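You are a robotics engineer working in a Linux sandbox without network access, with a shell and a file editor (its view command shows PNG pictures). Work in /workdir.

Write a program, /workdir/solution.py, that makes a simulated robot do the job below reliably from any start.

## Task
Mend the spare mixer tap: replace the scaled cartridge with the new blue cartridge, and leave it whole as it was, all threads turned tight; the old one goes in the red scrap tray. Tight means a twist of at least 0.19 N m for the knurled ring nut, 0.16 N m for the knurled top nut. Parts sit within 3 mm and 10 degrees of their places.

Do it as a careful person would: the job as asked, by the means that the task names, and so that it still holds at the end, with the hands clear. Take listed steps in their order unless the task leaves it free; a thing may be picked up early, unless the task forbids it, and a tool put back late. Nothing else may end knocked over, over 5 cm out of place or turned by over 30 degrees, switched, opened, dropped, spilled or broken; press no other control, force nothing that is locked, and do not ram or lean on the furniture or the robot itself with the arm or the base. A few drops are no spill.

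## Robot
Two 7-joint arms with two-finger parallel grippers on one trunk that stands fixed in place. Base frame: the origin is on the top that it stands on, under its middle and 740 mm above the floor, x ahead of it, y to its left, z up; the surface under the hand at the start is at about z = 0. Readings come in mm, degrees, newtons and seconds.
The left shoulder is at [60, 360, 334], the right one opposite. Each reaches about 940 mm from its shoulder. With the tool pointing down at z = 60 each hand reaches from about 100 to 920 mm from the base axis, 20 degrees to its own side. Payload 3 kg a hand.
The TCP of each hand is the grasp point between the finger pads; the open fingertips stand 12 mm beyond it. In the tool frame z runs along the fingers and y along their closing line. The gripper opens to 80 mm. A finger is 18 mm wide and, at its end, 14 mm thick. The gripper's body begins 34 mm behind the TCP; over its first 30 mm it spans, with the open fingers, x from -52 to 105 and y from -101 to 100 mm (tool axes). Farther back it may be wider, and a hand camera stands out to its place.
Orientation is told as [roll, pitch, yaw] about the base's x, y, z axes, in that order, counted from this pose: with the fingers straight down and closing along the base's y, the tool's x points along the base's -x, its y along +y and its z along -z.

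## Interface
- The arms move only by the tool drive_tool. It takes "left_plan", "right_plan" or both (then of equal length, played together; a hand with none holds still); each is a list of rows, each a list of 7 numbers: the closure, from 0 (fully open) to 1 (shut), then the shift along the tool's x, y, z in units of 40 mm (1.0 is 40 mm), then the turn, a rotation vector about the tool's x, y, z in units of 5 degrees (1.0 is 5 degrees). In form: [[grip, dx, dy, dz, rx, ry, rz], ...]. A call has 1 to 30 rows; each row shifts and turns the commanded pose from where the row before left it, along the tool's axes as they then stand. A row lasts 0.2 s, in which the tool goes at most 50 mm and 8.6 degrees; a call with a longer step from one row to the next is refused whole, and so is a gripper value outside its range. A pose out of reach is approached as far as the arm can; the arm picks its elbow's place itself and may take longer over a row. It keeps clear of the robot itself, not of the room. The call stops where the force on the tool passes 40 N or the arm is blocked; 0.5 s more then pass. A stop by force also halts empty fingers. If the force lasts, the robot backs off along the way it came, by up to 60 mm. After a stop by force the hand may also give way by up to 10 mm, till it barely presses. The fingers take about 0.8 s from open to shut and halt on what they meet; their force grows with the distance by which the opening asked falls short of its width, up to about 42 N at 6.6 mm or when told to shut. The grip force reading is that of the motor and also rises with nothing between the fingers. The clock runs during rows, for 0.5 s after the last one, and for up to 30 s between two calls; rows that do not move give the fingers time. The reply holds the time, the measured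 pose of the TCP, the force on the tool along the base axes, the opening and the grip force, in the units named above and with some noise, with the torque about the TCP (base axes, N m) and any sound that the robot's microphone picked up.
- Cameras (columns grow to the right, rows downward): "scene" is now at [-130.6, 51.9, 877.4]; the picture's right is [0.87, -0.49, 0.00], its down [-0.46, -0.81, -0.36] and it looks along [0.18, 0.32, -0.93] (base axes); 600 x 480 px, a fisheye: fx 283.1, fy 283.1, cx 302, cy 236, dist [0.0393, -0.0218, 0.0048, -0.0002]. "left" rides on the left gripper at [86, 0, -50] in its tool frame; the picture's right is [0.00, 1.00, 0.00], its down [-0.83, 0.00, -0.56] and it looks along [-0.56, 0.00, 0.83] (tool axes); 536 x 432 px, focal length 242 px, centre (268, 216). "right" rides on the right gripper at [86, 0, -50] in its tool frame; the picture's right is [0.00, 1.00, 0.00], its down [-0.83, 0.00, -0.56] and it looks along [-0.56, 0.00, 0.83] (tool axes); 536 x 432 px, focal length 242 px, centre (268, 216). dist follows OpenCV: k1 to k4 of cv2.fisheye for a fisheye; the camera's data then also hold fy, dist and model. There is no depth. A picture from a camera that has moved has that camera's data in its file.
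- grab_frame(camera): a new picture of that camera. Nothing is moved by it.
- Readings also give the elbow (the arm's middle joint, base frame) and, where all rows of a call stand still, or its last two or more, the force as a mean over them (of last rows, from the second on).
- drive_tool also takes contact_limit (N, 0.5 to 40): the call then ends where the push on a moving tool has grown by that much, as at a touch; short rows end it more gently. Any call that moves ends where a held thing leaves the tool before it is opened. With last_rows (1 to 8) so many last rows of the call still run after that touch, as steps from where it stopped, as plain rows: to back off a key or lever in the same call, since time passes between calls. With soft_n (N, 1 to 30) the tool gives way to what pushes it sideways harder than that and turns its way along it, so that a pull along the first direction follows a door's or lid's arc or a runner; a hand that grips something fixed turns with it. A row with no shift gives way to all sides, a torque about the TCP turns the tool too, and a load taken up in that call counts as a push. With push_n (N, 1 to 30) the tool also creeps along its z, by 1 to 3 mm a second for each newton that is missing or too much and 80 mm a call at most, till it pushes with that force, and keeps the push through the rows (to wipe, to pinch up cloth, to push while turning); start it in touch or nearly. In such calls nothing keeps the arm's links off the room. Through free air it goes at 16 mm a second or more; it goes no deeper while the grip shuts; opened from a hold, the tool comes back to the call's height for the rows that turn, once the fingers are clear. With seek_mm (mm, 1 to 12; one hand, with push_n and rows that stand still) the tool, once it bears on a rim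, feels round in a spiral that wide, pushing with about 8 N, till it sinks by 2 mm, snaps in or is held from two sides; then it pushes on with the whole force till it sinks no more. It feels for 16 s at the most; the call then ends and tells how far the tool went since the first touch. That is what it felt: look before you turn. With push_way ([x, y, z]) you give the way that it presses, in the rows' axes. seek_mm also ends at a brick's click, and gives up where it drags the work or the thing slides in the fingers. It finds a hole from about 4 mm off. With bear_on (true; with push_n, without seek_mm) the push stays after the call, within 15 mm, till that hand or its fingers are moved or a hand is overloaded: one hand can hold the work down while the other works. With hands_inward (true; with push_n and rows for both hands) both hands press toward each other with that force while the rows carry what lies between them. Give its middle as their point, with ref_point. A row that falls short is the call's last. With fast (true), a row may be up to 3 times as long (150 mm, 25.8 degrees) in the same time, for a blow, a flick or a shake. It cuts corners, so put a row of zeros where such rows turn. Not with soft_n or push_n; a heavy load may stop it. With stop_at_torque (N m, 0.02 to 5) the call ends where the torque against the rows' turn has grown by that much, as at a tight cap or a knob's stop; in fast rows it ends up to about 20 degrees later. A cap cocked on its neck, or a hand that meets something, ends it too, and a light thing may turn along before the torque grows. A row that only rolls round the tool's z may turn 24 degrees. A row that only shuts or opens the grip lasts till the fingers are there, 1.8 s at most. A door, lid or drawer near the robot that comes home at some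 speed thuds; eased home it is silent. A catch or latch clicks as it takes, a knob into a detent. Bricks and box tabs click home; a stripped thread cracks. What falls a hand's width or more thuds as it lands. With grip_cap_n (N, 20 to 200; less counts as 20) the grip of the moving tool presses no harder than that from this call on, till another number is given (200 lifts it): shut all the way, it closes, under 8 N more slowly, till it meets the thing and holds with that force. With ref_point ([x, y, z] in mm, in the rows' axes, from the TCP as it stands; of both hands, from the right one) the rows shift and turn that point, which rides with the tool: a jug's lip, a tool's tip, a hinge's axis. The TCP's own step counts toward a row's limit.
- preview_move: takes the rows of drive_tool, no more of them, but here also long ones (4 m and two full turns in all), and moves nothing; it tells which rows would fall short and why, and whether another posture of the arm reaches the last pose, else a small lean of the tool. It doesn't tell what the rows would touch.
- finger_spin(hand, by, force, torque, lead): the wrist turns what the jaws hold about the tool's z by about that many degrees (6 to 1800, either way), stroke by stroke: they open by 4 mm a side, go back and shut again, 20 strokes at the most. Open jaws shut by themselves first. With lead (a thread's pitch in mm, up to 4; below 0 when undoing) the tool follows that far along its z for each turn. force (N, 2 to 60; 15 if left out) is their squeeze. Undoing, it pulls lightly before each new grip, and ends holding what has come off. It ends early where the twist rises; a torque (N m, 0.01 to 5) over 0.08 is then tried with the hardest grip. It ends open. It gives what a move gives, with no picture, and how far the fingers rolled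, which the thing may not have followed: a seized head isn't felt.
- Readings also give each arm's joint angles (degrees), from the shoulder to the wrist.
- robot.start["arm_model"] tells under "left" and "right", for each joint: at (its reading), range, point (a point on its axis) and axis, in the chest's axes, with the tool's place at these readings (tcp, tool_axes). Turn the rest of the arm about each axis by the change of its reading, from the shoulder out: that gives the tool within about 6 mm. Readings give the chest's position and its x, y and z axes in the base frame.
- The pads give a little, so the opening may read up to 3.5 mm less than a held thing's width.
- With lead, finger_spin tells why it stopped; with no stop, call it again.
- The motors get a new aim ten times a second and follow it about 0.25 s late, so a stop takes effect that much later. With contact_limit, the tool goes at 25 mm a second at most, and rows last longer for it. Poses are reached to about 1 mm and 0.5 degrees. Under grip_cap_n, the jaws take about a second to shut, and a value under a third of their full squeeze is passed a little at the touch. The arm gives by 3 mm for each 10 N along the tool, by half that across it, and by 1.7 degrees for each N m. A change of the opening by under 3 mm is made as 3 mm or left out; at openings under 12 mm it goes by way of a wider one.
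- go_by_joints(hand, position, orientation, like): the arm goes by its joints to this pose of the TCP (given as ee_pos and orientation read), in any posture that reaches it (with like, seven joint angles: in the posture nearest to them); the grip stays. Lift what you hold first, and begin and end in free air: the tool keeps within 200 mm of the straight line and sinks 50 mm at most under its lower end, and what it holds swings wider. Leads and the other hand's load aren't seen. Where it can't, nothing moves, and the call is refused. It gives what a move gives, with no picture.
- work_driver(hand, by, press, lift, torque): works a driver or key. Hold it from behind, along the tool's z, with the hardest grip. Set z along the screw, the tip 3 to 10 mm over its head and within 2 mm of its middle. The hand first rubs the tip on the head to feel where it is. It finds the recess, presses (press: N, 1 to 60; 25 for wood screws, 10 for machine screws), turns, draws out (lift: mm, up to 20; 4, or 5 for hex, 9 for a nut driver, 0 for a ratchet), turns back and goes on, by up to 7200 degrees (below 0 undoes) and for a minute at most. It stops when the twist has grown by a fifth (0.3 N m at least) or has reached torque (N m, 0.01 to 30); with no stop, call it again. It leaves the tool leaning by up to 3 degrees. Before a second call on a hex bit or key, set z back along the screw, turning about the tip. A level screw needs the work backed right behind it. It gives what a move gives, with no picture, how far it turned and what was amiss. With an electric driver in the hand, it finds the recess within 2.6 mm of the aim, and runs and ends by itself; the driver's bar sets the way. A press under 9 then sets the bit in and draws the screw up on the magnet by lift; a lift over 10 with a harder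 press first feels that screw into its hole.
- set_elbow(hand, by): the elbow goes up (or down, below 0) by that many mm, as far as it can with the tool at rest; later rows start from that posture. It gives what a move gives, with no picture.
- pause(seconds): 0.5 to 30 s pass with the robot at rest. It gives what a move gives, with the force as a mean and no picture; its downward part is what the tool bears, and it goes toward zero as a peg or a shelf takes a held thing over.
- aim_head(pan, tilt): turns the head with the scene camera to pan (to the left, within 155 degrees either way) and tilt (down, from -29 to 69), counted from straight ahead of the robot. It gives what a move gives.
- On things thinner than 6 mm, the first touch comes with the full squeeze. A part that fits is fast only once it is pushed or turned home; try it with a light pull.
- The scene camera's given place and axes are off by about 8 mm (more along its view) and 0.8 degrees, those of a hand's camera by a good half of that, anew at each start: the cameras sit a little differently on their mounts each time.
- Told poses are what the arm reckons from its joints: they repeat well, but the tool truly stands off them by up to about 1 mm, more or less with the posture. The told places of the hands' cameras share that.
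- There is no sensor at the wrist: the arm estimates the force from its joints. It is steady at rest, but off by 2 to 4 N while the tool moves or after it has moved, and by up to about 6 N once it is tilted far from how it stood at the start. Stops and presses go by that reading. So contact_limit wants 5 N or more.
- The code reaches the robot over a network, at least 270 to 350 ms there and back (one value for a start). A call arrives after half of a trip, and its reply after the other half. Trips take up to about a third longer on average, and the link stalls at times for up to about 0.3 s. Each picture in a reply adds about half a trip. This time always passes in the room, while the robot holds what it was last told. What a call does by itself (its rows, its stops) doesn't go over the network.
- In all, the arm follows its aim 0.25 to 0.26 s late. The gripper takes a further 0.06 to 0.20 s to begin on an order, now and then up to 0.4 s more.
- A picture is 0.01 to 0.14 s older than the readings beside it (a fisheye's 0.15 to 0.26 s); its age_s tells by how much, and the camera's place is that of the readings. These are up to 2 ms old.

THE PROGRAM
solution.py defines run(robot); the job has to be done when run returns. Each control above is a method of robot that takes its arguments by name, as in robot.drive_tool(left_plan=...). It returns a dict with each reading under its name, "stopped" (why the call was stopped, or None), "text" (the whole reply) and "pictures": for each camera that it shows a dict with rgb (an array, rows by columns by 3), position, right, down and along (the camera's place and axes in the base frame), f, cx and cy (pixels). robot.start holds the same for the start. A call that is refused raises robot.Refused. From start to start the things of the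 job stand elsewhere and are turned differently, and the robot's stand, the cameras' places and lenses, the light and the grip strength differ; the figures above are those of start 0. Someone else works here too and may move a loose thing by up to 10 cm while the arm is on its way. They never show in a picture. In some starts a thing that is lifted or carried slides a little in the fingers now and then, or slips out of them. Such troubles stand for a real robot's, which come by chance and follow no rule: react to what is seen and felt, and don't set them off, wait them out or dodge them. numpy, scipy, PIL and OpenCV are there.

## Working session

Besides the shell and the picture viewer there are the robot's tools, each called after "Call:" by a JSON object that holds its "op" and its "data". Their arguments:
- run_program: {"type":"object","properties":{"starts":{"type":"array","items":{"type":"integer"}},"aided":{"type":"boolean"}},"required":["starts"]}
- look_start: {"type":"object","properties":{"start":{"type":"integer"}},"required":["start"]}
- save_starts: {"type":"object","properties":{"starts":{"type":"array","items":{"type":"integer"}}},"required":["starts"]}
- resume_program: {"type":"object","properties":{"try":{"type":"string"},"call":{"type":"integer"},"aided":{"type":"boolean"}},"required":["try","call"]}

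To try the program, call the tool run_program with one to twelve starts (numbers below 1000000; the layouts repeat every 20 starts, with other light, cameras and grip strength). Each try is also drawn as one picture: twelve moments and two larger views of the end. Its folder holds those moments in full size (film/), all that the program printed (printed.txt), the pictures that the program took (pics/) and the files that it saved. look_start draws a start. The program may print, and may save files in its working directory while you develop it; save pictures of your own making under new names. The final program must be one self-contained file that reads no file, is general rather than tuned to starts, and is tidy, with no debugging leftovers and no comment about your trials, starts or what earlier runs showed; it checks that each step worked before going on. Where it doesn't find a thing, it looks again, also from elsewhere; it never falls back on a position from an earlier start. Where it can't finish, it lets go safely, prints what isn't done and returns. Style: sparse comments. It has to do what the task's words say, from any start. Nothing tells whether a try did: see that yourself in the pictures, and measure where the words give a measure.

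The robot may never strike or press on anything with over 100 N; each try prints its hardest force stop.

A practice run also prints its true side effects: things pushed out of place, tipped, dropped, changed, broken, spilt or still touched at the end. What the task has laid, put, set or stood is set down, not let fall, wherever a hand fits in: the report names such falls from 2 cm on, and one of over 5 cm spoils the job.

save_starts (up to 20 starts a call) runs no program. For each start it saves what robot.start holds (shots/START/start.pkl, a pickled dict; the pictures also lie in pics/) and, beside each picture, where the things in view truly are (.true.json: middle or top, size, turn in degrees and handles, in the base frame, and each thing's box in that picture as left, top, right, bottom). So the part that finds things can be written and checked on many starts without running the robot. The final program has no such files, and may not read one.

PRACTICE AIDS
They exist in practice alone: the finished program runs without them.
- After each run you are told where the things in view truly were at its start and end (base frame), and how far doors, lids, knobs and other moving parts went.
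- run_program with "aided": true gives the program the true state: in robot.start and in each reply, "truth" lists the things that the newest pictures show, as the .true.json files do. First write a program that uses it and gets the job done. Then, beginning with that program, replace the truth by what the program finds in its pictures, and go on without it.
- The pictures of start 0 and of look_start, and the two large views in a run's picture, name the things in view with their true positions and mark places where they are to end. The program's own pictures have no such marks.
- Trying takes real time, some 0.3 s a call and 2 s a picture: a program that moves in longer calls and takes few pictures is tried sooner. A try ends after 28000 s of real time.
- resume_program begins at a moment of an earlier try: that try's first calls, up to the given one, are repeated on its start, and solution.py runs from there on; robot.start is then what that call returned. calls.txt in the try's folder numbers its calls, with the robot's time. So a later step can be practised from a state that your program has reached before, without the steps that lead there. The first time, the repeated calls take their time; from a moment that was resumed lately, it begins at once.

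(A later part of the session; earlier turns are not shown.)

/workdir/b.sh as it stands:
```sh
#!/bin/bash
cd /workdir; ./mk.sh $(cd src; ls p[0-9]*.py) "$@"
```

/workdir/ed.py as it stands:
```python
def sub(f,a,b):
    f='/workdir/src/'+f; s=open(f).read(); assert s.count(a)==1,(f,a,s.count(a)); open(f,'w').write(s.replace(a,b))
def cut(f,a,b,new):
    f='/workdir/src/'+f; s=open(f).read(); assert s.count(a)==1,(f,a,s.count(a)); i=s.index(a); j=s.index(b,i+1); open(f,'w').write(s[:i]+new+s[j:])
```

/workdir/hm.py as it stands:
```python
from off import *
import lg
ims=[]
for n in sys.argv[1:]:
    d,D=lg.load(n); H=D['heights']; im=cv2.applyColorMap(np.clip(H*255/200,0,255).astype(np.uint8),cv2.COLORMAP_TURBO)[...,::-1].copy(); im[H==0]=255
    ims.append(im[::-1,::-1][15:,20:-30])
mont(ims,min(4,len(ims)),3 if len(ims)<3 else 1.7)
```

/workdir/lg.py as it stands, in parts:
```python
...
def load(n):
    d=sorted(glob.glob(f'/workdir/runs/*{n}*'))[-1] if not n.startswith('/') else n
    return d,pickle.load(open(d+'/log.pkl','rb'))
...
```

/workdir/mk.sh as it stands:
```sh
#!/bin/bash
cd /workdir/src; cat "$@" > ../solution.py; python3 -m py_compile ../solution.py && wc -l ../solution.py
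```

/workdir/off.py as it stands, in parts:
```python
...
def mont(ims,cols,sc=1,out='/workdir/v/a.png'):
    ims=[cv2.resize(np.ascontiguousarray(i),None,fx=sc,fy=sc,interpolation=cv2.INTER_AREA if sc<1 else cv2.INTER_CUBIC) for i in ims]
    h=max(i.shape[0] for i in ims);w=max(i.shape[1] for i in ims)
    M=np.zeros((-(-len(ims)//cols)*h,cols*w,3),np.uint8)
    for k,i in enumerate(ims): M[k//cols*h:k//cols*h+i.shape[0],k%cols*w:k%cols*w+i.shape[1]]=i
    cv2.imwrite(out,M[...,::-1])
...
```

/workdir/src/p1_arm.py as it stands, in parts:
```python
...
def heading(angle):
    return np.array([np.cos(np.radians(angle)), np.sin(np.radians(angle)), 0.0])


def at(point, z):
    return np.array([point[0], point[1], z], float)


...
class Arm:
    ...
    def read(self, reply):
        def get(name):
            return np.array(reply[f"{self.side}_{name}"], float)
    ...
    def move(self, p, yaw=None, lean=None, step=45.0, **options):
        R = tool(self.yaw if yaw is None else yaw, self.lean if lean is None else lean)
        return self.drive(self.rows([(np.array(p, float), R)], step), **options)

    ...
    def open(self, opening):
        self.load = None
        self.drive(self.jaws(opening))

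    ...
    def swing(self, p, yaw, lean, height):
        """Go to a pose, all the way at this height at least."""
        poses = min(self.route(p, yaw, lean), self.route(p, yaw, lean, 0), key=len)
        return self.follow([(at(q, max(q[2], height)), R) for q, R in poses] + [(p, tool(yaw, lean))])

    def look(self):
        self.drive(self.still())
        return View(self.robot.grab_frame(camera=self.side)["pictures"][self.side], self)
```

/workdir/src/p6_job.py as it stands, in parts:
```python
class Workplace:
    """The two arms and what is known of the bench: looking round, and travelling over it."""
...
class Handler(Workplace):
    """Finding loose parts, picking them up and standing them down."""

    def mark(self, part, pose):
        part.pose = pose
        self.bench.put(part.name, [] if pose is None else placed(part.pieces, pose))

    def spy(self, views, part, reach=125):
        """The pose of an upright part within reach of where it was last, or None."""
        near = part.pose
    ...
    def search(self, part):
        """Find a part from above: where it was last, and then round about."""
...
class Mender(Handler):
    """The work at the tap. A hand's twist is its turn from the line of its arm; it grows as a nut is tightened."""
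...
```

```bash
cd /workdir; cat > nt.py <<'EOF'
"""nt.py RUNGLOB: only the notable notes"""
import sys,glob,re
for d in sorted(glob.glob(f'/workdir/runs/{sys.argv[1]}*')):
    try: L=open(d+'/notes.txt').read().split('\n')
    except: continue
    print('==',d[-12:]); last={}; tq=[]
    for l in L:
        w=l.split()
        if len(w)<2: continue
        k=w[1]; show=False
        num=lambda pat:(lambda m: float(m.group(1)) if m else 0)(re.search(pat,l))
        if k in('go','dropped','seek'): show=True
        elif k=='spy':
            sc=[float(x) for x in re.findall(r'(-?\d\.\d\d)\(',l)]
            show=num(r'moved(\d+)')>3 or (not sc) or (sc[0]<0.8 and 'old' not in l) or num(r'tilt(\d+)')>2
        elif k in('hold','carry'):
            m=re.search(r'inhand\[(.*?)\] tilt(\d+)',l)
            if m:
                v=[float(x) for x in m.group(1).split()]+[float(m.group(2))]
                if k=='hold': last=v; show=abs(v[0])>1.3 and 'lean0' in l.replace('-0','0') or ' l at' in l
                else: show=max(abs(a-b) for a,b in zip(v,last))>1.6
        elif k=='down': show=abs(float(w[-1]))>2
        elif k=='lower': show=abs(num(r' h(-?[\d.]+)'))>1.5
        elif k=='standing': show=abs(float(w[-1]))>1
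        elif k in('bar','lug'): show=abs(num(r'err (-?\d+)'))>3
        elif k=='tray': show=num(r'shift(\d+)')>9 or float(w[-1])<0.25
        elif k=='torque': tq.append(w[2][0]+w[4]+'@'+w[-1])
        elif k not in ('axis','press','survey'): show=True
        if show: print(' ',re.sub(r'\s+',' ',l).replace('the right tool went since the first touch','went').replace('stopped in row 2 (right hand)','')[:int(sys.argv[2]) if len(sys.argv)>2 else 170])
    print('  T',' '.join(tq))
EOF
python3 nt.py 027
```

```text
== /027_start42
  212 go False the right forearm leant on something, up to 79 N | hardest press of base, trunk or arm so far: 41 N | stopped in row 5 (right hand): the arm was block
  216 go False the right forearm leant on something, up to 117 N | hardest press of base, trunk or arm so far: 79 N | stopped in row 3 (right hand): the arm was bloc
  220 go False the right forearm leant on something, up to 109 N | hardest press of base, trunk or arm so far: 79 N | : the arm was bloc
  230 go False hardest press of base, trunk or arm so far: 79 N
  242 hold old cartridge l at[282.3 345.1 119.9] lean30 w25.0 inhand[-5.8 -0.1 11.6] tilt0 
  281 hold new cartridge l at[159.4 578.2 49.2] lean30 w24.8 inhand[-5.6 -0.9 12. ] tilt0 
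  325 carry new cartridge r at[199.3 250.2 108.6] lean-0 w24.4 inhand[ 0.6 0.1 15.6] tilt0 
  327 down new cartridge 3.1
  349 lower new cartridge h8.2 d[0.5 0.1] F[-1.2 -0.2 0.3] 
  355 standing new cartridge 6.8
  362 lower new cartridge h6.8 d[-0.2 -0.1] F[ 0.6 -0.1 0.8] 
  365 lower new cartridge h6.7 d[0.3 0. ] F[0.3 1.7 0.5] 
  395 hold ring nut l at[428.9 299.5 15.1] lean30 w46.0 inhand[-3.1 0.2 6.4] tilt0 
  413 lower ring nut h3.3 d[ 0. -0.3] F[-1.6 0. -0.7] 
  414 seek ring nut h0.2 d[-0.1 0.3] F[-2.1 -1.2 1.2] the left tool went since the first touch: [0.0, 0.0, 0.0] | hardest press of base, trunk or arm so far: 79 N | stopped
  666 carry top nut r at[281.6 344.9 169.6] lean-0 w22.7 inhand[ 0.5 -0.1 9.6] tilt0 
  667 lower top nut h3.2 d[ 0. -0.2] F[1.4 0.9 0.1] 
  668 seek top nut h3.1 d[ 0. -0.2] F[ 1.1 -0.1 0.2] went: [0.0, 0.0, -0.1] | hardest press of base, trunk or arm so far: 79 N | : it sank and bears again, or is held from 
  670 lower top nut h3.1 d[ 0. -0.2] F[ 0.9 -0.5 -0.4] 
  680 carry top nut r at[149.8 160.2 74.2] lean0 w22.5 inhand[-2.5 -0.6 10.2] tilt0 
  682 down top nut 4.0
  706 carry top nut r at[281.7 345.9 169. ] lean0 w22.7 inhand[ 0.6 -0.2 9. ] tilt0 
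  707 lower top nut h2.5 d[ 0.8 -0.2] F[1.1 0.4 1.9] 
  708 seek top nut h2.3 d[ 0.7 -0.2] F[0.8 1. 1.7] went: [0.0, 0.0, -0.2] | hardest press of base, trunk or arm so far: 79 N | : it sank and bears again, or is held from tw
  710 lower top nut h2.3 d[ 0.8 -0.2] F[0.2 0.7 0.9] 
  T r-0.1@-40 r0.47@-15 t0.08@-40 t0.03@92 t-0.1@-165 t-0.04@-150 t0.12@-146 t-0.18@-14 t-0.01@-6 t0.02@2 t0.0@5 t0.18@94 t-0.12@-40 t0.07@-32 t0.17@-29
== /027_start60
  104 spy top nut v1 0.57(0.27)e[ 1.3 -3.6] 0.36(0.17)e[ 4.2 -16.6] moved1 tilt0
  262 lower new cartridge h28.7 d[-0.6 0.8] F[ 1. -2.1 -1.4] 
  263 seek new cartridge h0.5 d[-0.4 0.7] F[ 0.7 -0.9 0.2] went: [0.1, -0.1, -27.9] | : it sank and bears again, or is held from two sides; the commanded pose is now the me
  397 spy top nut v1 0.64(0.38)e[ 1.1 -4.2] 0.47(0.34)e[ 5.5 111.3] moved0 tilt0
  418 spy top nut v1 0.64(0.34)e[ 0.7 -4. ] 0.37(0.15)e[ 2. -14.8] moved0 tilt0
  439 spy top nut v1 0.68(0.40)e[ 1. -4.1] 0.48(0.37)e[ 5. 111.2] moved0 tilt0
  444 hold top nut r at[350. 337.2 13.9] lean0 w22.7 inhand[-3.8 -0.6 5.9] tilt0 
  454 lower top nut h5.6 d[ 1.2 -0.1] F[ 1.3 -1.1 -1.3] 
  455 seek top nut h-0.7 d[-2.9 1.4] F[-0.4 -2.5 0.3] went: [-4.0, 1.2, -6.2] | : it sank and bears again, or is held from two sides; the commanded pose is now the measured
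  T r0.59@-54 t0.07@-40 t0.13@-18 t0.33@5
== /027_start64
  257 spy ring nut v1 1.35(0.65)e[-0.3 -0.6] 0.27(0.15)e[20.9 40.5] moved83 tilt0
  380 lower lever h13.7 d[0.1 0.2] F[-0.9 -1.3 1.4] 
  381 seek lever h0.4 d[-0.4 0.4] F[-1.3 -2.5 0.1] went: [-0.4, -0.1, -13.1] | : it sank and bears again, or is held from two sides; the commanded pose is now the measured 
  397 spy top nut v1 0.77(0.35)e[-4.6 -0.2] 0.45(0.27)e[-75.7 -60.6] moved0 tilt0
  403 hold top nut r at[415.3 169.6 14.5] lean-0 w22.8 inhand[-4.7 0.4 6.5] tilt0 
  411 lower top nut h6.2 d[-0.6 0.4] F[-2.8 -1.1 2.4] 
  412 seek top nut h0.1 d[-3.9 2. ] F[-2.3 -0.7 0.2] went: [-3.5, 1.2, -5.9] | : it sank and bears again, or is held from two sides; the commanded pose is now the measured 
  T r0.66@-55 t0.1@-40 t0.15@-30 t0.19@94 t0.0@-168 t0.08@-151 t0.12@-147 t0.07@-145 t0.05@-129 t0.2@-116 t0.26@-88
== /027_start65
  106 spy top nut v1 0.70(0.39)e[ 0.8 -3.2] 0.16(0.13)e[-14.1 14.1] moved0 tilt0
  341 dropped lever r at[399.9 50.8 39.1] lean0 w13.3 inhand[ 1.5 -5.6 31.1] tilt0 stopped in row 5 (right hand): the held thing left the tool; the commanded pose is now th
  353 spy lever v2 1.25(0.68)e[0.4 0.3] 0.49(0.29)e[26.4 25. ] moved6 tilt0
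  390 spy top nut v1 0.67(0.35)e[ 0.5 -2.6] 0.39(0.25)e[ 65.9 -75.1] moved0 tilt0
  395 hold top nut r at[151.4 127.2 13.8] lean-0 w22.8 inhand[-3.8 -0.6 5.8] tilt0 
  407 lower top nut h5.6 d[-0. 0.6] F[-0.9 0.8 2.3] 
  408 seek top nut h-0.2 d[-3.6 2.3] F[-0.1 -0.2 1.9] went: [-3.6, 1.3, -5.7] | : it sank and bears again, or is held from two sides; the commanded pose is now the measured
  T r0.22@-40 r0.57@-26 t0.12@-40 t0.29@30
== /027_start66
  108 spy top nut v1 0.72(0.30)e[-3.3 0.5] moved0 tilt0
  373 spy top nut v1 0.72(0.32)e[-3.5 1. ] 0.31(0.18)e[-75.2 -58.9] moved0 tilt0
  379 hold top nut r at[416.9 121. 13.8] lean0 w22.6 inhand[-3. 0.8 5.8] tilt0 
  388 lower top nut h5.1 d[0.1 0.5] F[ 0. 2.2 -0.2] 
  389 seek top nut h-0.7 d[-2.5 1.6] F[-0.4 2.7 0. ] went: [-2.6, 0.7, -6.0] | : it sank and bears again, or is held from two sides; the commanded pose is now the measured 
  T r0.28@-61 t0.13@-40 t0.09@-1 t0.15@94 t0.07@-151 t0.17@-146 t0.17@-14 t0.13@1 t0.11@31 t0.25@60
== /027_start67
  216 go False 
  230 hold old cartridge l at[281.3 345. 120.1] lean30 w24.8 inhand[-7.5 -0.1 10.8] tilt0 
  286 go True 
  390 lower new cartridge h26.9 d[ 0.6 -0.6] F[-0.4 -0.2 -1.8] 
  391 seek new cartridge h-0.3 d[ 1. -1.8] F[-2.2 1.4 0.6] went: [0.6, -1.3, 0.1] | : it sank and bears again, or is held from two sides; the commanded pose is now the meas
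  512 lower lever h13.0 d[ 0.3 -0.5] F[-1. -0.4 -0.1] 
  513 seek lever h-0.1 d[ 0. -1.3] F[-1. 0.2 0.9] went: [-0.4, -1.0, -13.0] | : it sank and bears again, or is held from two sides; the commanded pose is now the measured o
  607 lower lever h13.0 d[-0.2 0.3] F[-0.9 -1.4 0.4] 
  608 seek lever h-0.7 d[-0.7 -0.7] F[-0.9 -0.8 0.9] went: [-0.7, -1.2, -13.5] | : it sank and bears again, or is held from two sides; the commanded pose is now the measure
  688 go False right hand out of reach, approached as far as the arm can: row 6 (row 6: the arm would meet the other arm; short by 39.0 mm and 0.0 degrees)
  T r0.68@-50 t0.11@-40 t0.26@-28 t0.13@-25 t0.19@94 t0.19@-170 t0.19@-166 t0.13@-162 t0.21@-141 t0.14@-9 t0.19@9 t0.1@13 t0.35@42
== /027_start68
  135 go False the right forearm leant on something, up to 31 N | stopped in row 5 (right hand): the arm was blocked (forearm on something outside); the commanded po
  140 go False the right forearm leant on something, up to 34 N | stopped in row 5 (right hand): the arm was blocked; the commanded pose is now the measured one
  145 go False the right forearm leant on something, up to 25 N | stopped in row 5 (right hand): the arm was blocked; the commanded pose is now the measured one
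  343 lower dome h16.8 d[1.4 0.4] F[-2.5 1.8 -0.5] 
  344 seek dome h-0.4 d[ 0.2 -0.3] F[0.5 1.3 1.6] went: [-1.3, -0.9, -16.8] | : it sank and bears again, or is held from two sides; the commanded pose is now the measured o
  394 spy top nut v1 0.69(0.39)e[-4.2 0.9] 0.50(0.36)e[15.6 -5.6] moved0 tilt0
  399 hold top nut r at[136.4 61.4 14. ] lean0 w22.8 inhand[-4.8 -0.2 6. ] tilt0 
  408 lower top nut h5.6 d[0.2 0.3] F[-0.9 0.3 1.5] 
  409 seek top nut h-0.6 d[-3. 1.4] F[-0.2 -0.4 0.5] went: [-3.2, 0.8, -6.1] | : it sank and bears again, or is held from two sides; the commanded pose is now the measured 
  T r0.79@-50 t0.08@-40 t0.3@-18
== /027_start70
  98 dropped top nut r at[335. 159.5 141.2] lean-0 w0.0 inhand[ 16.1 7.8 133.1] tilt180 heard: thud | stopped in row 12 (right hand): the held thing left the tool; the comm
  112 spy top nut v2 0.63(0.40)e[-1.3 -0.7] 0.43(0.30)e[-109.2 47.4] moved18 tilt180
  119 spy top nut v3 0.62(0.39)e[-1.3 -0.7] 0.56(0.40)e[-149.5 -104.5] moved18 tilt180
  125 spy top nut v4 0.62(0.35)e[-1.3 -0.6] 0.56(0.40)e[-149.5 -104.5] moved18 tilt180
  132 spy top nut v5 0.71(0.42)e[-1.3 -0.5] 0.43(0.30)e[-199.1 -140.8] moved18 tilt180
  147 carry lever r at[370.1 99.9 74.4] lean0 w37.2 inhand[ 0.3 0.2 11.4] tilt9 
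  169 down dome 14.8
  173 spy dome v1 0.72(0.49)e[-1.1 -1. ] moved10 tilt0
  184 spy dome v2 1.09(0.62)e[-1.3 -0.7] 0.35(0.16)e[ -17.3 -115.7] moved10 tilt0
  216 carry ring nut r at[140.7 160.8 74.8] lean0 w44.8 inhand[-1.3 0.2 9.8] tilt1 
  218 down ring nut 2.8
  T 
```

```bash
cd /workdir
cat > jl.py <<'EOF'
import sys,lg,numpy as np
d,D=lg.load(sys.argv[1]); L=D['log']
for i in range(int(sys.argv[2]),int(sys.argv[3])):
    e=L[i]; r=e.get('reply',{})
    if 'clock' in r and e['call']!='preview_move' and e['call']!='grab_frame':
        s='left' if 'left_plan' in e['kw'] or e['kw'].get('hand')=='left' else 'right'
        print(i,int(r['clock']),'/'.join(x.split(':')[0] for x in e['stack'][-4:]),np.round(r[s+'_ee_pos']).astype(int),np.round(r[s+'_orientation']).astype(int),'q',np.round(r[s+'_joint angles']).astype(int),'el',np.round(r[s+'_elbow']).astype(int),'STOP' if r['stopped'] else '')
EOF
python3 jl.py 027_start42 198 236; python3 jl.py 027_start68 126 152; python3 hm.py 027_start42 027_start68
```

```text
198 335 lay_aside/go/follow/drive [430 300 124] [   0    0 -120] q [  40   57   32   69  -30   62 -166] el [ 263 -131  447] 
199 336 go/straighten/move/drive [430 300 161] [   0    0 -120] q [  40   54   33   68  -29   66 -166] el [ 259 -136  463] 
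200 338 lay_aside/go/straighten/take_posture [430 300 160] [   0    0 -120] q [  59   49    2   70   -2   61 -178] el [ 207 -107  479] 
201 339 lay_aside/go/follow/drive [430 300  75] [   0    0 -120] q [  58   56    3   70   -4   54 -178] el [217 -94 441] 
203 343 set_down/feel/move/drive [429 299  28] [   0    0 -120] q [  58   62    4   68   -4   51 -177] el [222 -88 413] 
204 346 set_down/feel/move/drive [429 300  15] [   0    0 -120] q [  58   63    4   66   -5   50 -177] el [224 -86 402] STOP
205 347 lay_aside/set_down/open/drive [429 299  14] [   0    0 -120] q [  58   63    4   67   -5   50 -177] el [224 -86 403] 
206 349 lay_aside/set_down/move/drive [430 300  74] [   0    0 -120] q [  57   57    5   69   -5   55 -177] el [221 -96 438] 
207 350 lay_aside/set_down/look/drive [430 300  74] [   0    0 -120] q [  57   57    5   69   -5   55 -177] el [221 -96 439] 
210 358 use/go/follow/drive [ 541 -117  327] [ 0  0 27] q [ 66  -1 -39 120  -1  61   0] el [ 131 -329  651] 
211 361 use/go/follow/drive [ 509 -232  383] [ 0  0 16] q [ 56 -20 -36 128 -13  69  10] el [  75 -424  654] STOP
212 362 use/go/move/drive [ 508 -233  404] [ 0  0 16] q [ 56 -20 -35 126 -12  72  10] el [  72 -426  654] 
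213 363 use/go/move/drive [ 557 -219  403] [ 0  0 16] q [ 57 -10 -38 116  -6  72   5] el [ 109 -379  656] 
215 366 use/go/follow/drive [ 507 -263  398] [-1  0 12] q [ 47 -21 -30 128 -12  72  10] el [  59 -423  655] STOP
216 367 use/go/move/drive [ 507 -263  418] [ 0  1 12] q [ 47 -21 -30 125 -11  74  10] el [  57 -424  654] 
217 368 use/go/move/drive [ 556 -252  418] [ 0  1 12] q [ 48 -11 -33 116  -6  74   5] el [  97 -385  658] 
219 371 use/go/follow/drive [ 494 -278  408] [ 0  0 11] q [ 40 -24 -25 129 -11  72   9] el [  38 -424  653] STOP
220 372 use/go/move/drive [ 494 -278  428] [ 0  0 11] q [ 40 -24 -25 127 -10  75   9] el [  36 -425  653] 
221 373 use/go/move/drive [ 543 -269  428] [ 0  0 11] q [ 41 -14 -27 118  -6  75   5] el [  80 -392  658] 
223 375 use/go/follow/drive [ 484 -286  414] [ 0  0 10] q [ 38 -26 -24 131 -11  73   9] el [  25 -430  651] 
224 377 use/go/straighten/take_posture [ 483 -286  413] [ 0  0 10] q [ 10 -23   0 131   0  73   0] el [  12 -369  657] 
225 378 use/go/follow/drive [ 484 -285  400] [ 0  0 10] q [ 10 -23   0 132   0  71   0] el [  14 -368  657] 
226 379 lift_off/choose_grasp/use/take_posture [-238  786  380] [  0   0 125] q [-125   -7    0  119    0   67    0] el [ 34 396 658] 
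229 387 lift_off/go/follow/drive [280 342 189] [ 0 30  0] q [-44 -38  52 164  26  76 -21] el [ -8 206 614] 
230 388 lift_off/go/move/drive [279 342 209] [ 0 30  0] q [-42 -41  49 163  25  80 -22] el [-22 202 608] 
231 389 lift_off/go/move/drive [330 337 209] [ 0 30  0] q [-50 -31  55 155  22  77 -18] el [ 34 224 630] 
232 392 lift_off/go/straighten/take_posture [332 341 206] [ 0 30  0] q [  3 -18   0 156   2  72   2] el [ 41 361 660] 
234 393 lift_off/go/follow/drive [281 345 191] [ 0 30  0] q [  3 -26   0 165   1  70   2] el [ -2 362 655] 
235 394 lift_off/go/follow/drive [282 345 175] [ 0 30  0] q [  3 -23   0 166   2  67   2] el [ 14 362 657] 
126 229 seize/feel/move/drive [232  46 114] [  0   0 -25] q [ 46   7  20 149  -7  24  97] el [ 122 -256  637] 
127 230 lift_off/seize/settle/drive [232  45 111] [  0   0 -25] q [ 46   8  20 149  -7  24  97] el [ 124 -254  636] 
128 232 lift_off/seize/shut/drive [232  45 111] [  0   0 -25] q [ 46   8  20 149  -7  24  97] el [ 124 -254  636] 
130 234 seize/feel/move/drive [232  46 136] [  0   0 -25] q [ 45   4  22 149  -3  28  94] el [ 107 -270  645] 
131 235 remove/clear_tap/move/drive [232  45 180] [  0   0 -25] q [ 45  -4  22 148   2  35  90] el [  78 -298  654] 
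133 239 lay_aside/go/follow/drive [560 -69 282] [0 0 0] q [ 27   8   4 116   0  56  30] el [ 170 -299  635] 
134 241 lay_aside/go/follow/drive [563 -67  99] [0 0 0] q [ 30  26   0 120   1  33  30] el [ 245 -252  581] STOP
135 243 lay_aside/go/move/drive [562 -68 284] [0 0 0] q [ 30   8   0 115   0  56  30] el [ 171 -296  634] 
136 244 lay_aside/go/move/drive [526 -89 283] [0 0 0] q [ 30   2   0 124   0  54  30] el [ 139 -314  648] 
138 246 lay_aside/go/follow/drive [560 -70 284] [0 0 0] q [ 30   8   0 116   0  56  30] el [ 168 -298  636] 
139 248 lay_aside/go/follow/drive [560 -70  94] [0 0 0] q [ 29  26   1 121  -1  33  31] el [ 246 -254  580] STOP
140 249 lay_aside/go/move/drive [560 -70 284] [0 0 0] q [ 29   8   2 116   0  56  31] el [ 169 -298  635] 
141 250 lay_aside/go/move/drive [527 -89 282] [0 0 0] q [ 28   2   2 124   0  54  31] el [ 140 -314  647] 
143 252 lay_aside/go/follow/drive [560 -70 283] [0 0 0] q [ 28   8   2 116   0  56  31] el [ 170 -298  635] 
144 254 lay_aside/go/follow/drive [560 -70  90] [0 0 0] q [ 28  27   2 121  -2  32  32] el [ 249 -255  579] STOP
145 256 lay_aside/go/move/drive [561 -70 302] [0 0 0] q [ 27   7   3 114   0  59  31] el [ 166 -301  637] 
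146 257 lay_aside/go/move/drive [528 -88 301] [0 0 0] q [ 27   1   3 122   0  57  30] el [ 135 -316  649] 
148 258 lay_aside/go/follow/drive [562 -69 302] [0 0 0] q [ 27   7   3 114   0  59  31] el [ 166 -300  637] 
149 260 lay_aside/go/follow/drive [561 -70  84] [0 0 0] q [ 27  28   3 121  -3  32  32] el [ 254 -255  575] 
151 263 set_down/feel/move/drive [560 -70  37] [0 0 0] q [ 28  34   2 119  -3  27  32] el [ 276 -243  550] 
== /027_start42Traceback (most recent call last):
  File "/workdir/hm.py", line 1, in <module>
    from off import *
  File "/workdir/off.py", line 4, in <module>
    exec(''.join(open(f).read() for f in sorted(glob.glob('/workdir/src/p[0-9]*.py'))))
    ~~~~^^^^^^^^^^^^^^^^^^^^^^^^^^^^^^^^^^^^^^^^^^^^^^^^^^^^^^^^^^^^^^^^^^^^^^^^^^^^^^^
  File "<string>", line 6, in <module>
  File "<frozen importlib._bootstrap>", line 1420, in _handle_fromlist
    return _importlib.import_module(f'scipy.{name}')
           ~~~~~~~~~~~~~~~~~~~~~~~~^^^^^^^^^^^^^^^^^
    return _bootstrap._gcd_import(name[level:], package, level)
           ~~~~~~~~~~~~~~~~~~~~~~^^^^^^^^^^^^^^^^^^^^^^^^^^^^^^
    from ._support_alternative_backends import *
    from scipy._lib._array_api import (
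        is_cupy, is_jax, scipy_namespace_for, SCIPY_ARRAY_API
    )
    from scipy._lib.array_api_compat import (
    ...<11 lines>...
    )
    from numpy import *  # noqa: F403  # pyright: ignore[reportWildcardImportFromLibrary]
    ^^^^^^^^^^^^^^^^^^^
  File "<frozen importlib._bootstrap>", line 1418, in _handle_fromlist
  File "<frozen importlib._bootstrap>", line 1420, in _handle_fromlist
    import numpy.testing as testing
    from ._private import extbuild
    import pathlib
    from ._local import *
    import ntpath
  File "<frozen importlib._bootstrap>", line 1360, in _find_and_load
  File "<frozen importlib._bootstrap>", line 1331, in _find_and_load_unlocked
  File "<frozen importlib._bootstrap>", line 935, in _load_unlocked
  File "<frozen importlib._bootstrap>", line 1176, in exec_module
  File "<frozen ntpath>", line 172, in <module>
  File "/workdir/nt.py", line 29, in <module>
    if show: print(' ',re.sub(r'\s+',' ',l).replace('the right tool went since the first touch','went').replace('stopped in row 2 (right hand)','')[:int(sys.argv[2]) if len(sys.argv)>2 else 170])
                                                                                                                                                     ~~~^^^^^^^^^^^^^
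ValueError: invalid literal for int() with base 10: '027_start68'
```

View /workdir/v/a.png

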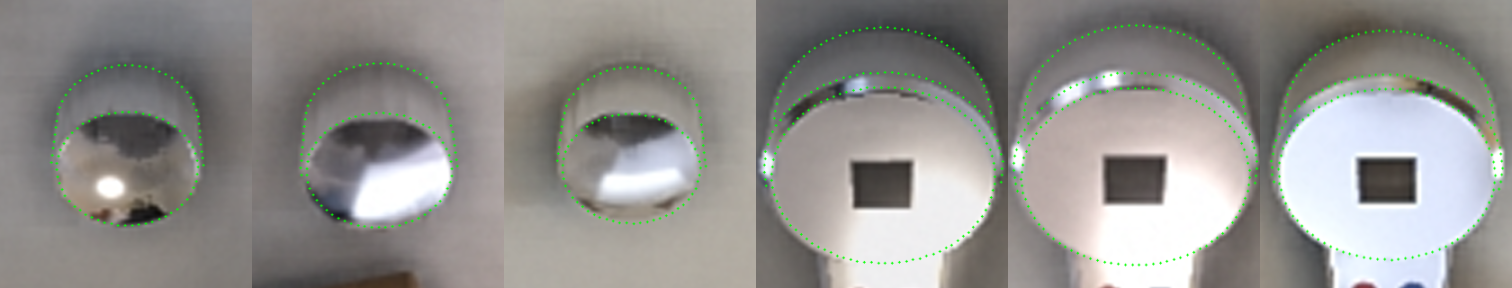

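```bash
cd /workdir && mv nt.py nts.py && rm -rf __pycache__/nt.*; cat > hm.py <<'EOF'
from off import *
ims=[]
for n in sys.argv[1:]:
    d,D=lg.load(n); H=D['heights']; im=cv2.applyColorMap(np.clip(H*255/300,0,255).astype(np.uint8),cv2.COLORMAP_TURBO)[...,::-1].copy(); im[H==0]=255
    ims.append(im[::-1,::-1][:,20:-30])
    
ims+=[cv2.resize(cv2.imread(lg.load(n)[0]+'/film/'+sorted(os.listdir(lg.load(n)[0]+'/film'))[2])[:,60:580,::-1],(234,180)) for n in sys.argv[1:]]
mont(ims,len(sys.argv)-1,1.7)
EOF
python3 hm.py 027_start42 027_start68 026_start43 027_start60
```

```text
(no output)
```

View /workdir/v/a.png

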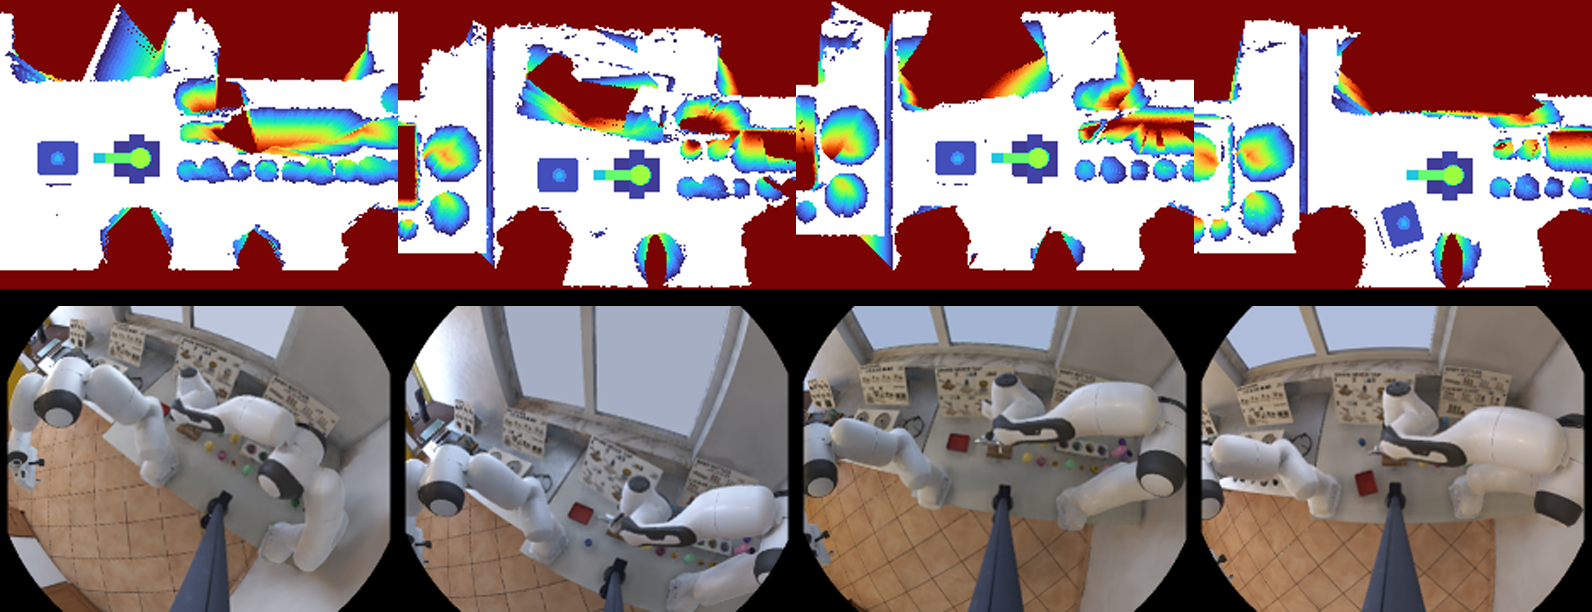

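```bash
cd /workdir
cat > src/x4.py <<'EOF'


def _station(self, arm, azimuth, radius=430, z=400):
    arm.swing(at(arm.shoulder + heading(azimuth) * radius, z), azimuth, 25, 380)
    v = arm.look()
    arm.move(arm.aim_p + arm.aim_R[:, 1] * 35)
    arm.look()
    return v
Workplace.station = _station
Mender.mend = Workplace.survey
EOF
./b.sh dev1.py dev2.py x4.py
```

```text
1449 ../solution.py
```

Call:
{"op": "run_program", "data": {"starts": [68,42,43,60,56]}}

```text
start 68: the program ran to its end; ended at 74 s after 57 calls; force stops 0; side effects: none; picture: runs/028_start68/film.png
truly, at the start (base frame, mm): blue cartridge middle [103.0, 178.0, 36.0], turned -69.0 degrees; loose chrome lever middle [232.0, 85.0, 125.0], turned -90.0 degrees; chrome dome middle [232.0, 45.0, 103.0], turned -90.0 degrees; knurled top nut middle [232.0, 45.0, 141.0], turned -90.0 degrees; mend scrap top [232.0, 285.0, 4.0], turned -90.0 degrees; tap leaflet middle [472.0, 177.0, 133.0], turned -103.0 degrees; vent tube middle [412.0, -93.0, 51.0], turned 90.0 degrees; vent tube middle [412.0, -155.0, 51.0], turned 90.0 degrees; green baby bottle middle [307.0, -100.0, 55.0], turned -70.0 degrees; vent tube middle [412.0, -217.0, 51.0], turned 90.0 degrees; vent stand middle [412.0, -155.0, 23.0], turned -90.0 degrees; pan support middle [297.0, 600.0, 22.0], turned -70.0 degrees; yellow baby bottle middle [307.0, -183.0, 55.0], turned -50.0 degrees
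truly, at the end (base frame, mm): blue cartridge middle [103.0, 178.0, 36.0], turned -69.0 degrees; loose chrome lever middle [232.0, 85.0, 125.0], turned -90.0 degrees; chrome dome middle [232.0, 45.0, 103.0], turned -90.0 degrees; knurled top nut middle [232.0, 45.0, 141.0], turned -90.0 degrees; mend scrap top [232.0, 285.0, 4.0], turned -90.0 degrees; green baby bottle middle [307.0, -100.0, 55.0], turned -70.0 degrees; yellow hood middle [197.0, -93.0, 23.0], turned 90.0 degrees; vent tube middle [412.0, -93.0, 51.0], turned 90.0 degrees; yellow baby bottle middle [307.0, -183.0, 55.0], turned -50.0 degrees; tap leaflet middle [472.0, 177.0, 133.0], turned -103.0 degrees; vent tube middle [412.0, -155.0, 51.0], turned 90.0 degrees; pink collar middle [197.0, -171.0, 10.0], turned 90.0 degrees; red scrap tray middle [232.0, 285.0, 13.0], turned -90.0 degrees; vent stand middle [412.0, -155.0, 23.0], turned -90.0 degrees; vent tube middle [412.0, -217.0, 51.0], turned 90.0 degrees; teat middle [197.0, -249.0, 19.0], turned 90.0 degrees

start 42: the program ran to its end; ended at 76 s after 57 calls; force stops 0; side effects: none; picture: runs/028_start42/film.png
truly, at the start (base frame, mm): loose chrome lever middle [282.0, 385.0, 125.0], turned -90.0 degrees; chrome dome middle [282.0, 345.0, 103.0], turned -90.0 degrees; knurled top nut middle [282.0, 345.0, 141.0], turned -90.0 degrees; mend scrap top [282.0, 585.0, 4.0], turned -90.0 degrees; vent tube middle [462.0, 83.0, 51.0], turned 90.0 degrees; vent tube middle [462.0, 145.0, 51.0], turned 90.0 degrees; tap leaflet middle [628.0, 493.0, 133.0], turned -90.0 degrees; vent tube middle [462.0, 207.0, 51.0], turned 90.0 degrees; yellow baby bottle middle [357.0, 117.0, 55.0], turned -50.0 degrees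; vent stand middle [462.0, 145.0, 23.0], turned -90.0 degrees; green baby bottle middle [357.0, 200.0, 55.0], turned -70.0 degrees; baby bottle leaflet middle [631.0, -105.0, 133.0], turned -90.0 degrees; red scrap tray middle [282.0, 585.0, 13.0], turned -90.0 degrees
truly, at the end (base frame, mm): blue cartridge middle [161.0, 576.0, 36.0], turned 18.0 degrees; loose chrome lever middle [282.0, 385.0, 125.0], turned -90.0 degrees; chrome dome middle [282.0, 345.0, 103.0], turned -90.0 degrees; knurled top nut middle [282.0, 345.0, 141.0], turned -90.0 degrees; mend scrap top [282.0, 585.0, 4.0], turned -90.0 degrees; green baby bottle middle [357.0, 200.0, 55.0], turned -70.0 degrees; yellow hood middle [247.0, 207.0, 23.0], turned 90.0 degrees; vent tube middle [462.0, 207.0, 51.0], turned 90.0 degrees; yellow baby bottle middle [357.0, 117.0, 55.0], turned -50.0 degrees; pink collar middle [247.0, 129.0, 10.0], turned 90.0 degrees; vent tube middle [462.0, 145.0, 51.0], turned 90.0 degrees; vent stand middle [462.0, 145.0, 23.0], turned -90.0 degrees; red scrap tray middle [282.0, 585.0, 13.0], turned -90.0 degrees; teat middle [247.0, 51.0, 19.0], turned 90.0 degrees; tap leaflet middle [628.0, 493.0, 133.0], turned -90.0 degrees; green hood middle [247.0, -27.0, 23.0], turned 90.0 degrees

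start 43: the program ran to its end; ended at 72 s after 57 calls; force stops 0; side effects: none; picture: runs/028_start43/film.png
truly, at the start (base frame, mm): blue cartridge middle [389.0, -26.0, 36.0], turned -111.0 degrees; loose chrome lever middle [282.0, 85.0, 125.0], turned -90.0 degrees; chrome dome middle [282.0, 45.0, 103.0], turned -90.0 degrees; knurled top nut middle [282.0, 45.0, 141.0], turned -90.0 degrees; mend scrap top [282.0, 285.0, 4.0], turned -90.0 degrees; tap leaflet middle [559.0, 237.0, 133.0], turned -83.0 degrees; vent tube middle [462.0, -93.0, 51.0], turned 90.0 degrees; vent tube middle [462.0, -155.0, 51.0], turned 90.0 degrees; vent tube middle [462.0, -217.0, 51.0], turned 90.0 degrees; green baby bottle middle [357.0, -100.0, 55.0], turned -70.0 degrees; vent stand middle [462.0, -155.0, 23.0], turned -90.0 degrees; yellow baby bottle middle [357.0, -183.0, 55.0], turned -50.0 degrees; pan support middle [347.0, 600.0, 22.0], turned -70.0 degrees; red scrap tray middle [282.0, 285.0, 13.0], turned -90.0 degrees; yellow hood middle [247.0, -93.0, 23.0], turned 90.0 degrees
truly, at the end (base frame, mm): blue cartridge middle [389.0, -26.0, 36.0], turned -111.0 degrees; loose chrome lever middle [282.0, 85.0, 125.0], turned -90.0 degrees; chrome dome middle [282.0, 45.0, 103.0], turned -90.0 degrees; knurled top nut middle [282.0, 45.0, 141.0], turned -90.0 degrees; mend scrap top [282.0, 285.0, 4.0], turned -90.0 degrees; green baby bottle middle [357.0, -100.0, 55.0], turned -70.0 degrees; yellow hood middle [247.0, -93.0, 23.0], turned 90.0 degrees; vent tube middle [462.0, -93.0, 51.0], turned 90.0 degrees; yellow baby bottle middle [357.0, -183.0, 55.0], turned -50.0 degrees; vent tube middle [462.0, -155.0, 51.0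], turned 90.0 degrees; pink collar middle [247.0, -171.0, 10.0], turned 90.0 degrees; red scrap tray middle [282.0, 285.0, 13.0], turned -90.0 degrees; vent stand middle [462.0, -155.0, 23.0], turned -90.0 degrees; vent tube middle [462.0, -217.0, 51.0], turned 90.0 degrees; tap leaflet middle [559.0, 237.0, 133.0], turned -83.0 degrees; teat middle [247.0, -249.0, 19.0], turned 90.0 degrees

start 60: the program ran to its end; ended at 69 s after 57 calls; force stops 0; side effects: none; picture: runs/028_start60/film.png
truly, at the start (base frame, mm): blue cartridge middle [309.0, 180.0, 36.0], turned 177.0 degrees; loose chrome lever middle [232.0, 35.0, 125.0], turned -90.0 degrees; chrome dome middle [232.0, -5.0, 103.0], turned -90.0 degrees; knurled top nut middle [232.0, -5.0, 141.0], turned -90.0 degrees; mend scrap top [88.0, 142.0, 4.0], turned 17.0 degrees; vent tube middle [412.0, -143.0, 51.0], turned 90.0 degrees; vent tube middle [412.0, -205.0, 51.0], turned 90.0 degrees; vent tube middle [412.0, -267.0, 51.0], turned 90.0 degrees; baby bottle leaflet middle [581.0, -455.0, 133.0], turned -90.0 degrees; tap leaflet middle [520.0, 120.0, 133.0], turned -94.0 degrees; vent stand middle [412.0, -205.0, 23.0], turned -90.0 degrees
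truly, at the end (base frame, mm): blue cartridge middle [309.0, 180.0, 36.0], turned 177.0 degrees; loose chrome lever middle [232.0, 35.0, 125.0], turned -90.0 degrees; chrome dome middle [232.0, -5.0, 103.0], turned -90.0 degrees; knurled top nut middle [232.0, -5.0, 141.0], turned -90.0 degrees; mend scrap top [88.0, 142.0, 4.0], turned 17.0 degrees; green baby bottle middle [307.0, -150.0, 55.0], turned -70.0 degrees; yellow hood middle [197.0, -143.0, 23.0], turned 90.0 degrees; vent tube middle [412.0, -143.0, 51.0], turned 90.0 degrees; yellow baby bottle middle [307.0, -233.0, 55.0], turned -50.0 degrees; red scrap tray middle [88.0, 142.0, 13.0], turned 17.0 degrees; vent tube middle [412.0, -205.0, 51.0], turned 90.0 degrees; pink collar middle [197.0, -221.0, 10.0], turned 90.0 degrees; tap leaflet middle [520.0, 120.0, 133.0], turned -94.0 degrees; vent stand middle [412.0, -205.0, 23.0], turned -90.0 degrees; vent tube middle [412.0, -267.0, 51.0], turned 90.0 degrees; teat middle [197.0, -299.0, 19.0], turned 90.0 degrees

start 56: the program ran to its end; ended at 71 s after 57 calls; force stops 0; side effects: none; picture: runs/028_start56/film.png
truly, at the start (base frame, mm): blue cartridge middle [380.0, -20.0, 36.0], turned -36.0 degrees; loose chrome lever middle [282.0, 85.0, 125.0], turned -90.0 degrees; chrome dome middle [282.0, 45.0, 103.0], turned -90.0 degrees; knurled top nut middle [282.0, 45.0, 141.0], turned -90.0 degrees; mend scrap top [151.0, 208.0, 4.0], turned 8.0 degrees; vent tube middle [462.0, -93.0, 51.0], turned 90.0 degrees; vent tube middle [462.0, -155.0, 51.0], turned 90.0 degrees; vent tube middle [462.0, -217.0, 51.0], turned 90.0 degrees; vent stand middle [462.0, -155.0, 23.0], turned -90.0 degrees; green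 baby bottle middle [357.0, -100.0, 55.0], turned -70.0 degrees; yellow baby bottle middle [357.0, -183.0, 55.0], turned -50.0 degrees; tap leaflet middle [534.0, 196.0, 133.0], turned -90.0 degrees; yellow hood middle [247.0, -93.0, 23.0], turned 90.0 degrees; pan support middle [347.0, 600.0, 22.0], turned -70.0 degrees; baby bottle leaflet middle [631.0, -405.0, 133.0], turned -90.0 degrees
truly, at the end (base frame, mm): blue cartridge middle [380.0, -20.0, 36.0], turned -36.0 degrees; loose chrome lever middle [282.0, 85.0, 125.0], turned -90.0 degrees; chrome dome middle [282.0, 45.0, 103.0], turned -90.0 degrees; knurled top nut middle [282.0, 45.0, 141.0], turned -90.0 degrees; mend scrap top [151.0, 208.0, 4.0], turned 8.0 degrees; green baby bottle middle [357.0, -100.0, 55.0], turned -70.0 degrees; yellow hood middle [247.0, -93.0, 23.0], turned 90.0 degrees; vent tube middle [462.0, -93.0, 51.0], turned 90.0 degrees; yellow baby bottle middle [357.0, -183.0, 55.0], turned -50.0 degrees; pink collar middle [247.0, -171.0, 10.0], turned 90.0 degrees; vent tube middle [462.0, -155.0, 51.0], turned 90.0 degrees; red scrap tray middle [151.0, 208.0, 13.0], turned 8.0 degrees; tap leaflet middle [534.0, 196.0, 133.0], turned -90.0 degrees; vent stand middle [462.0, -155.0, 23.0], turned -90.0 degrees; vent tube middle [462.0, -217.0, 51.0], turned 90.0 degrees; teat middle [247.0, -249.0, 19.0], turned 90.0 degrees
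```

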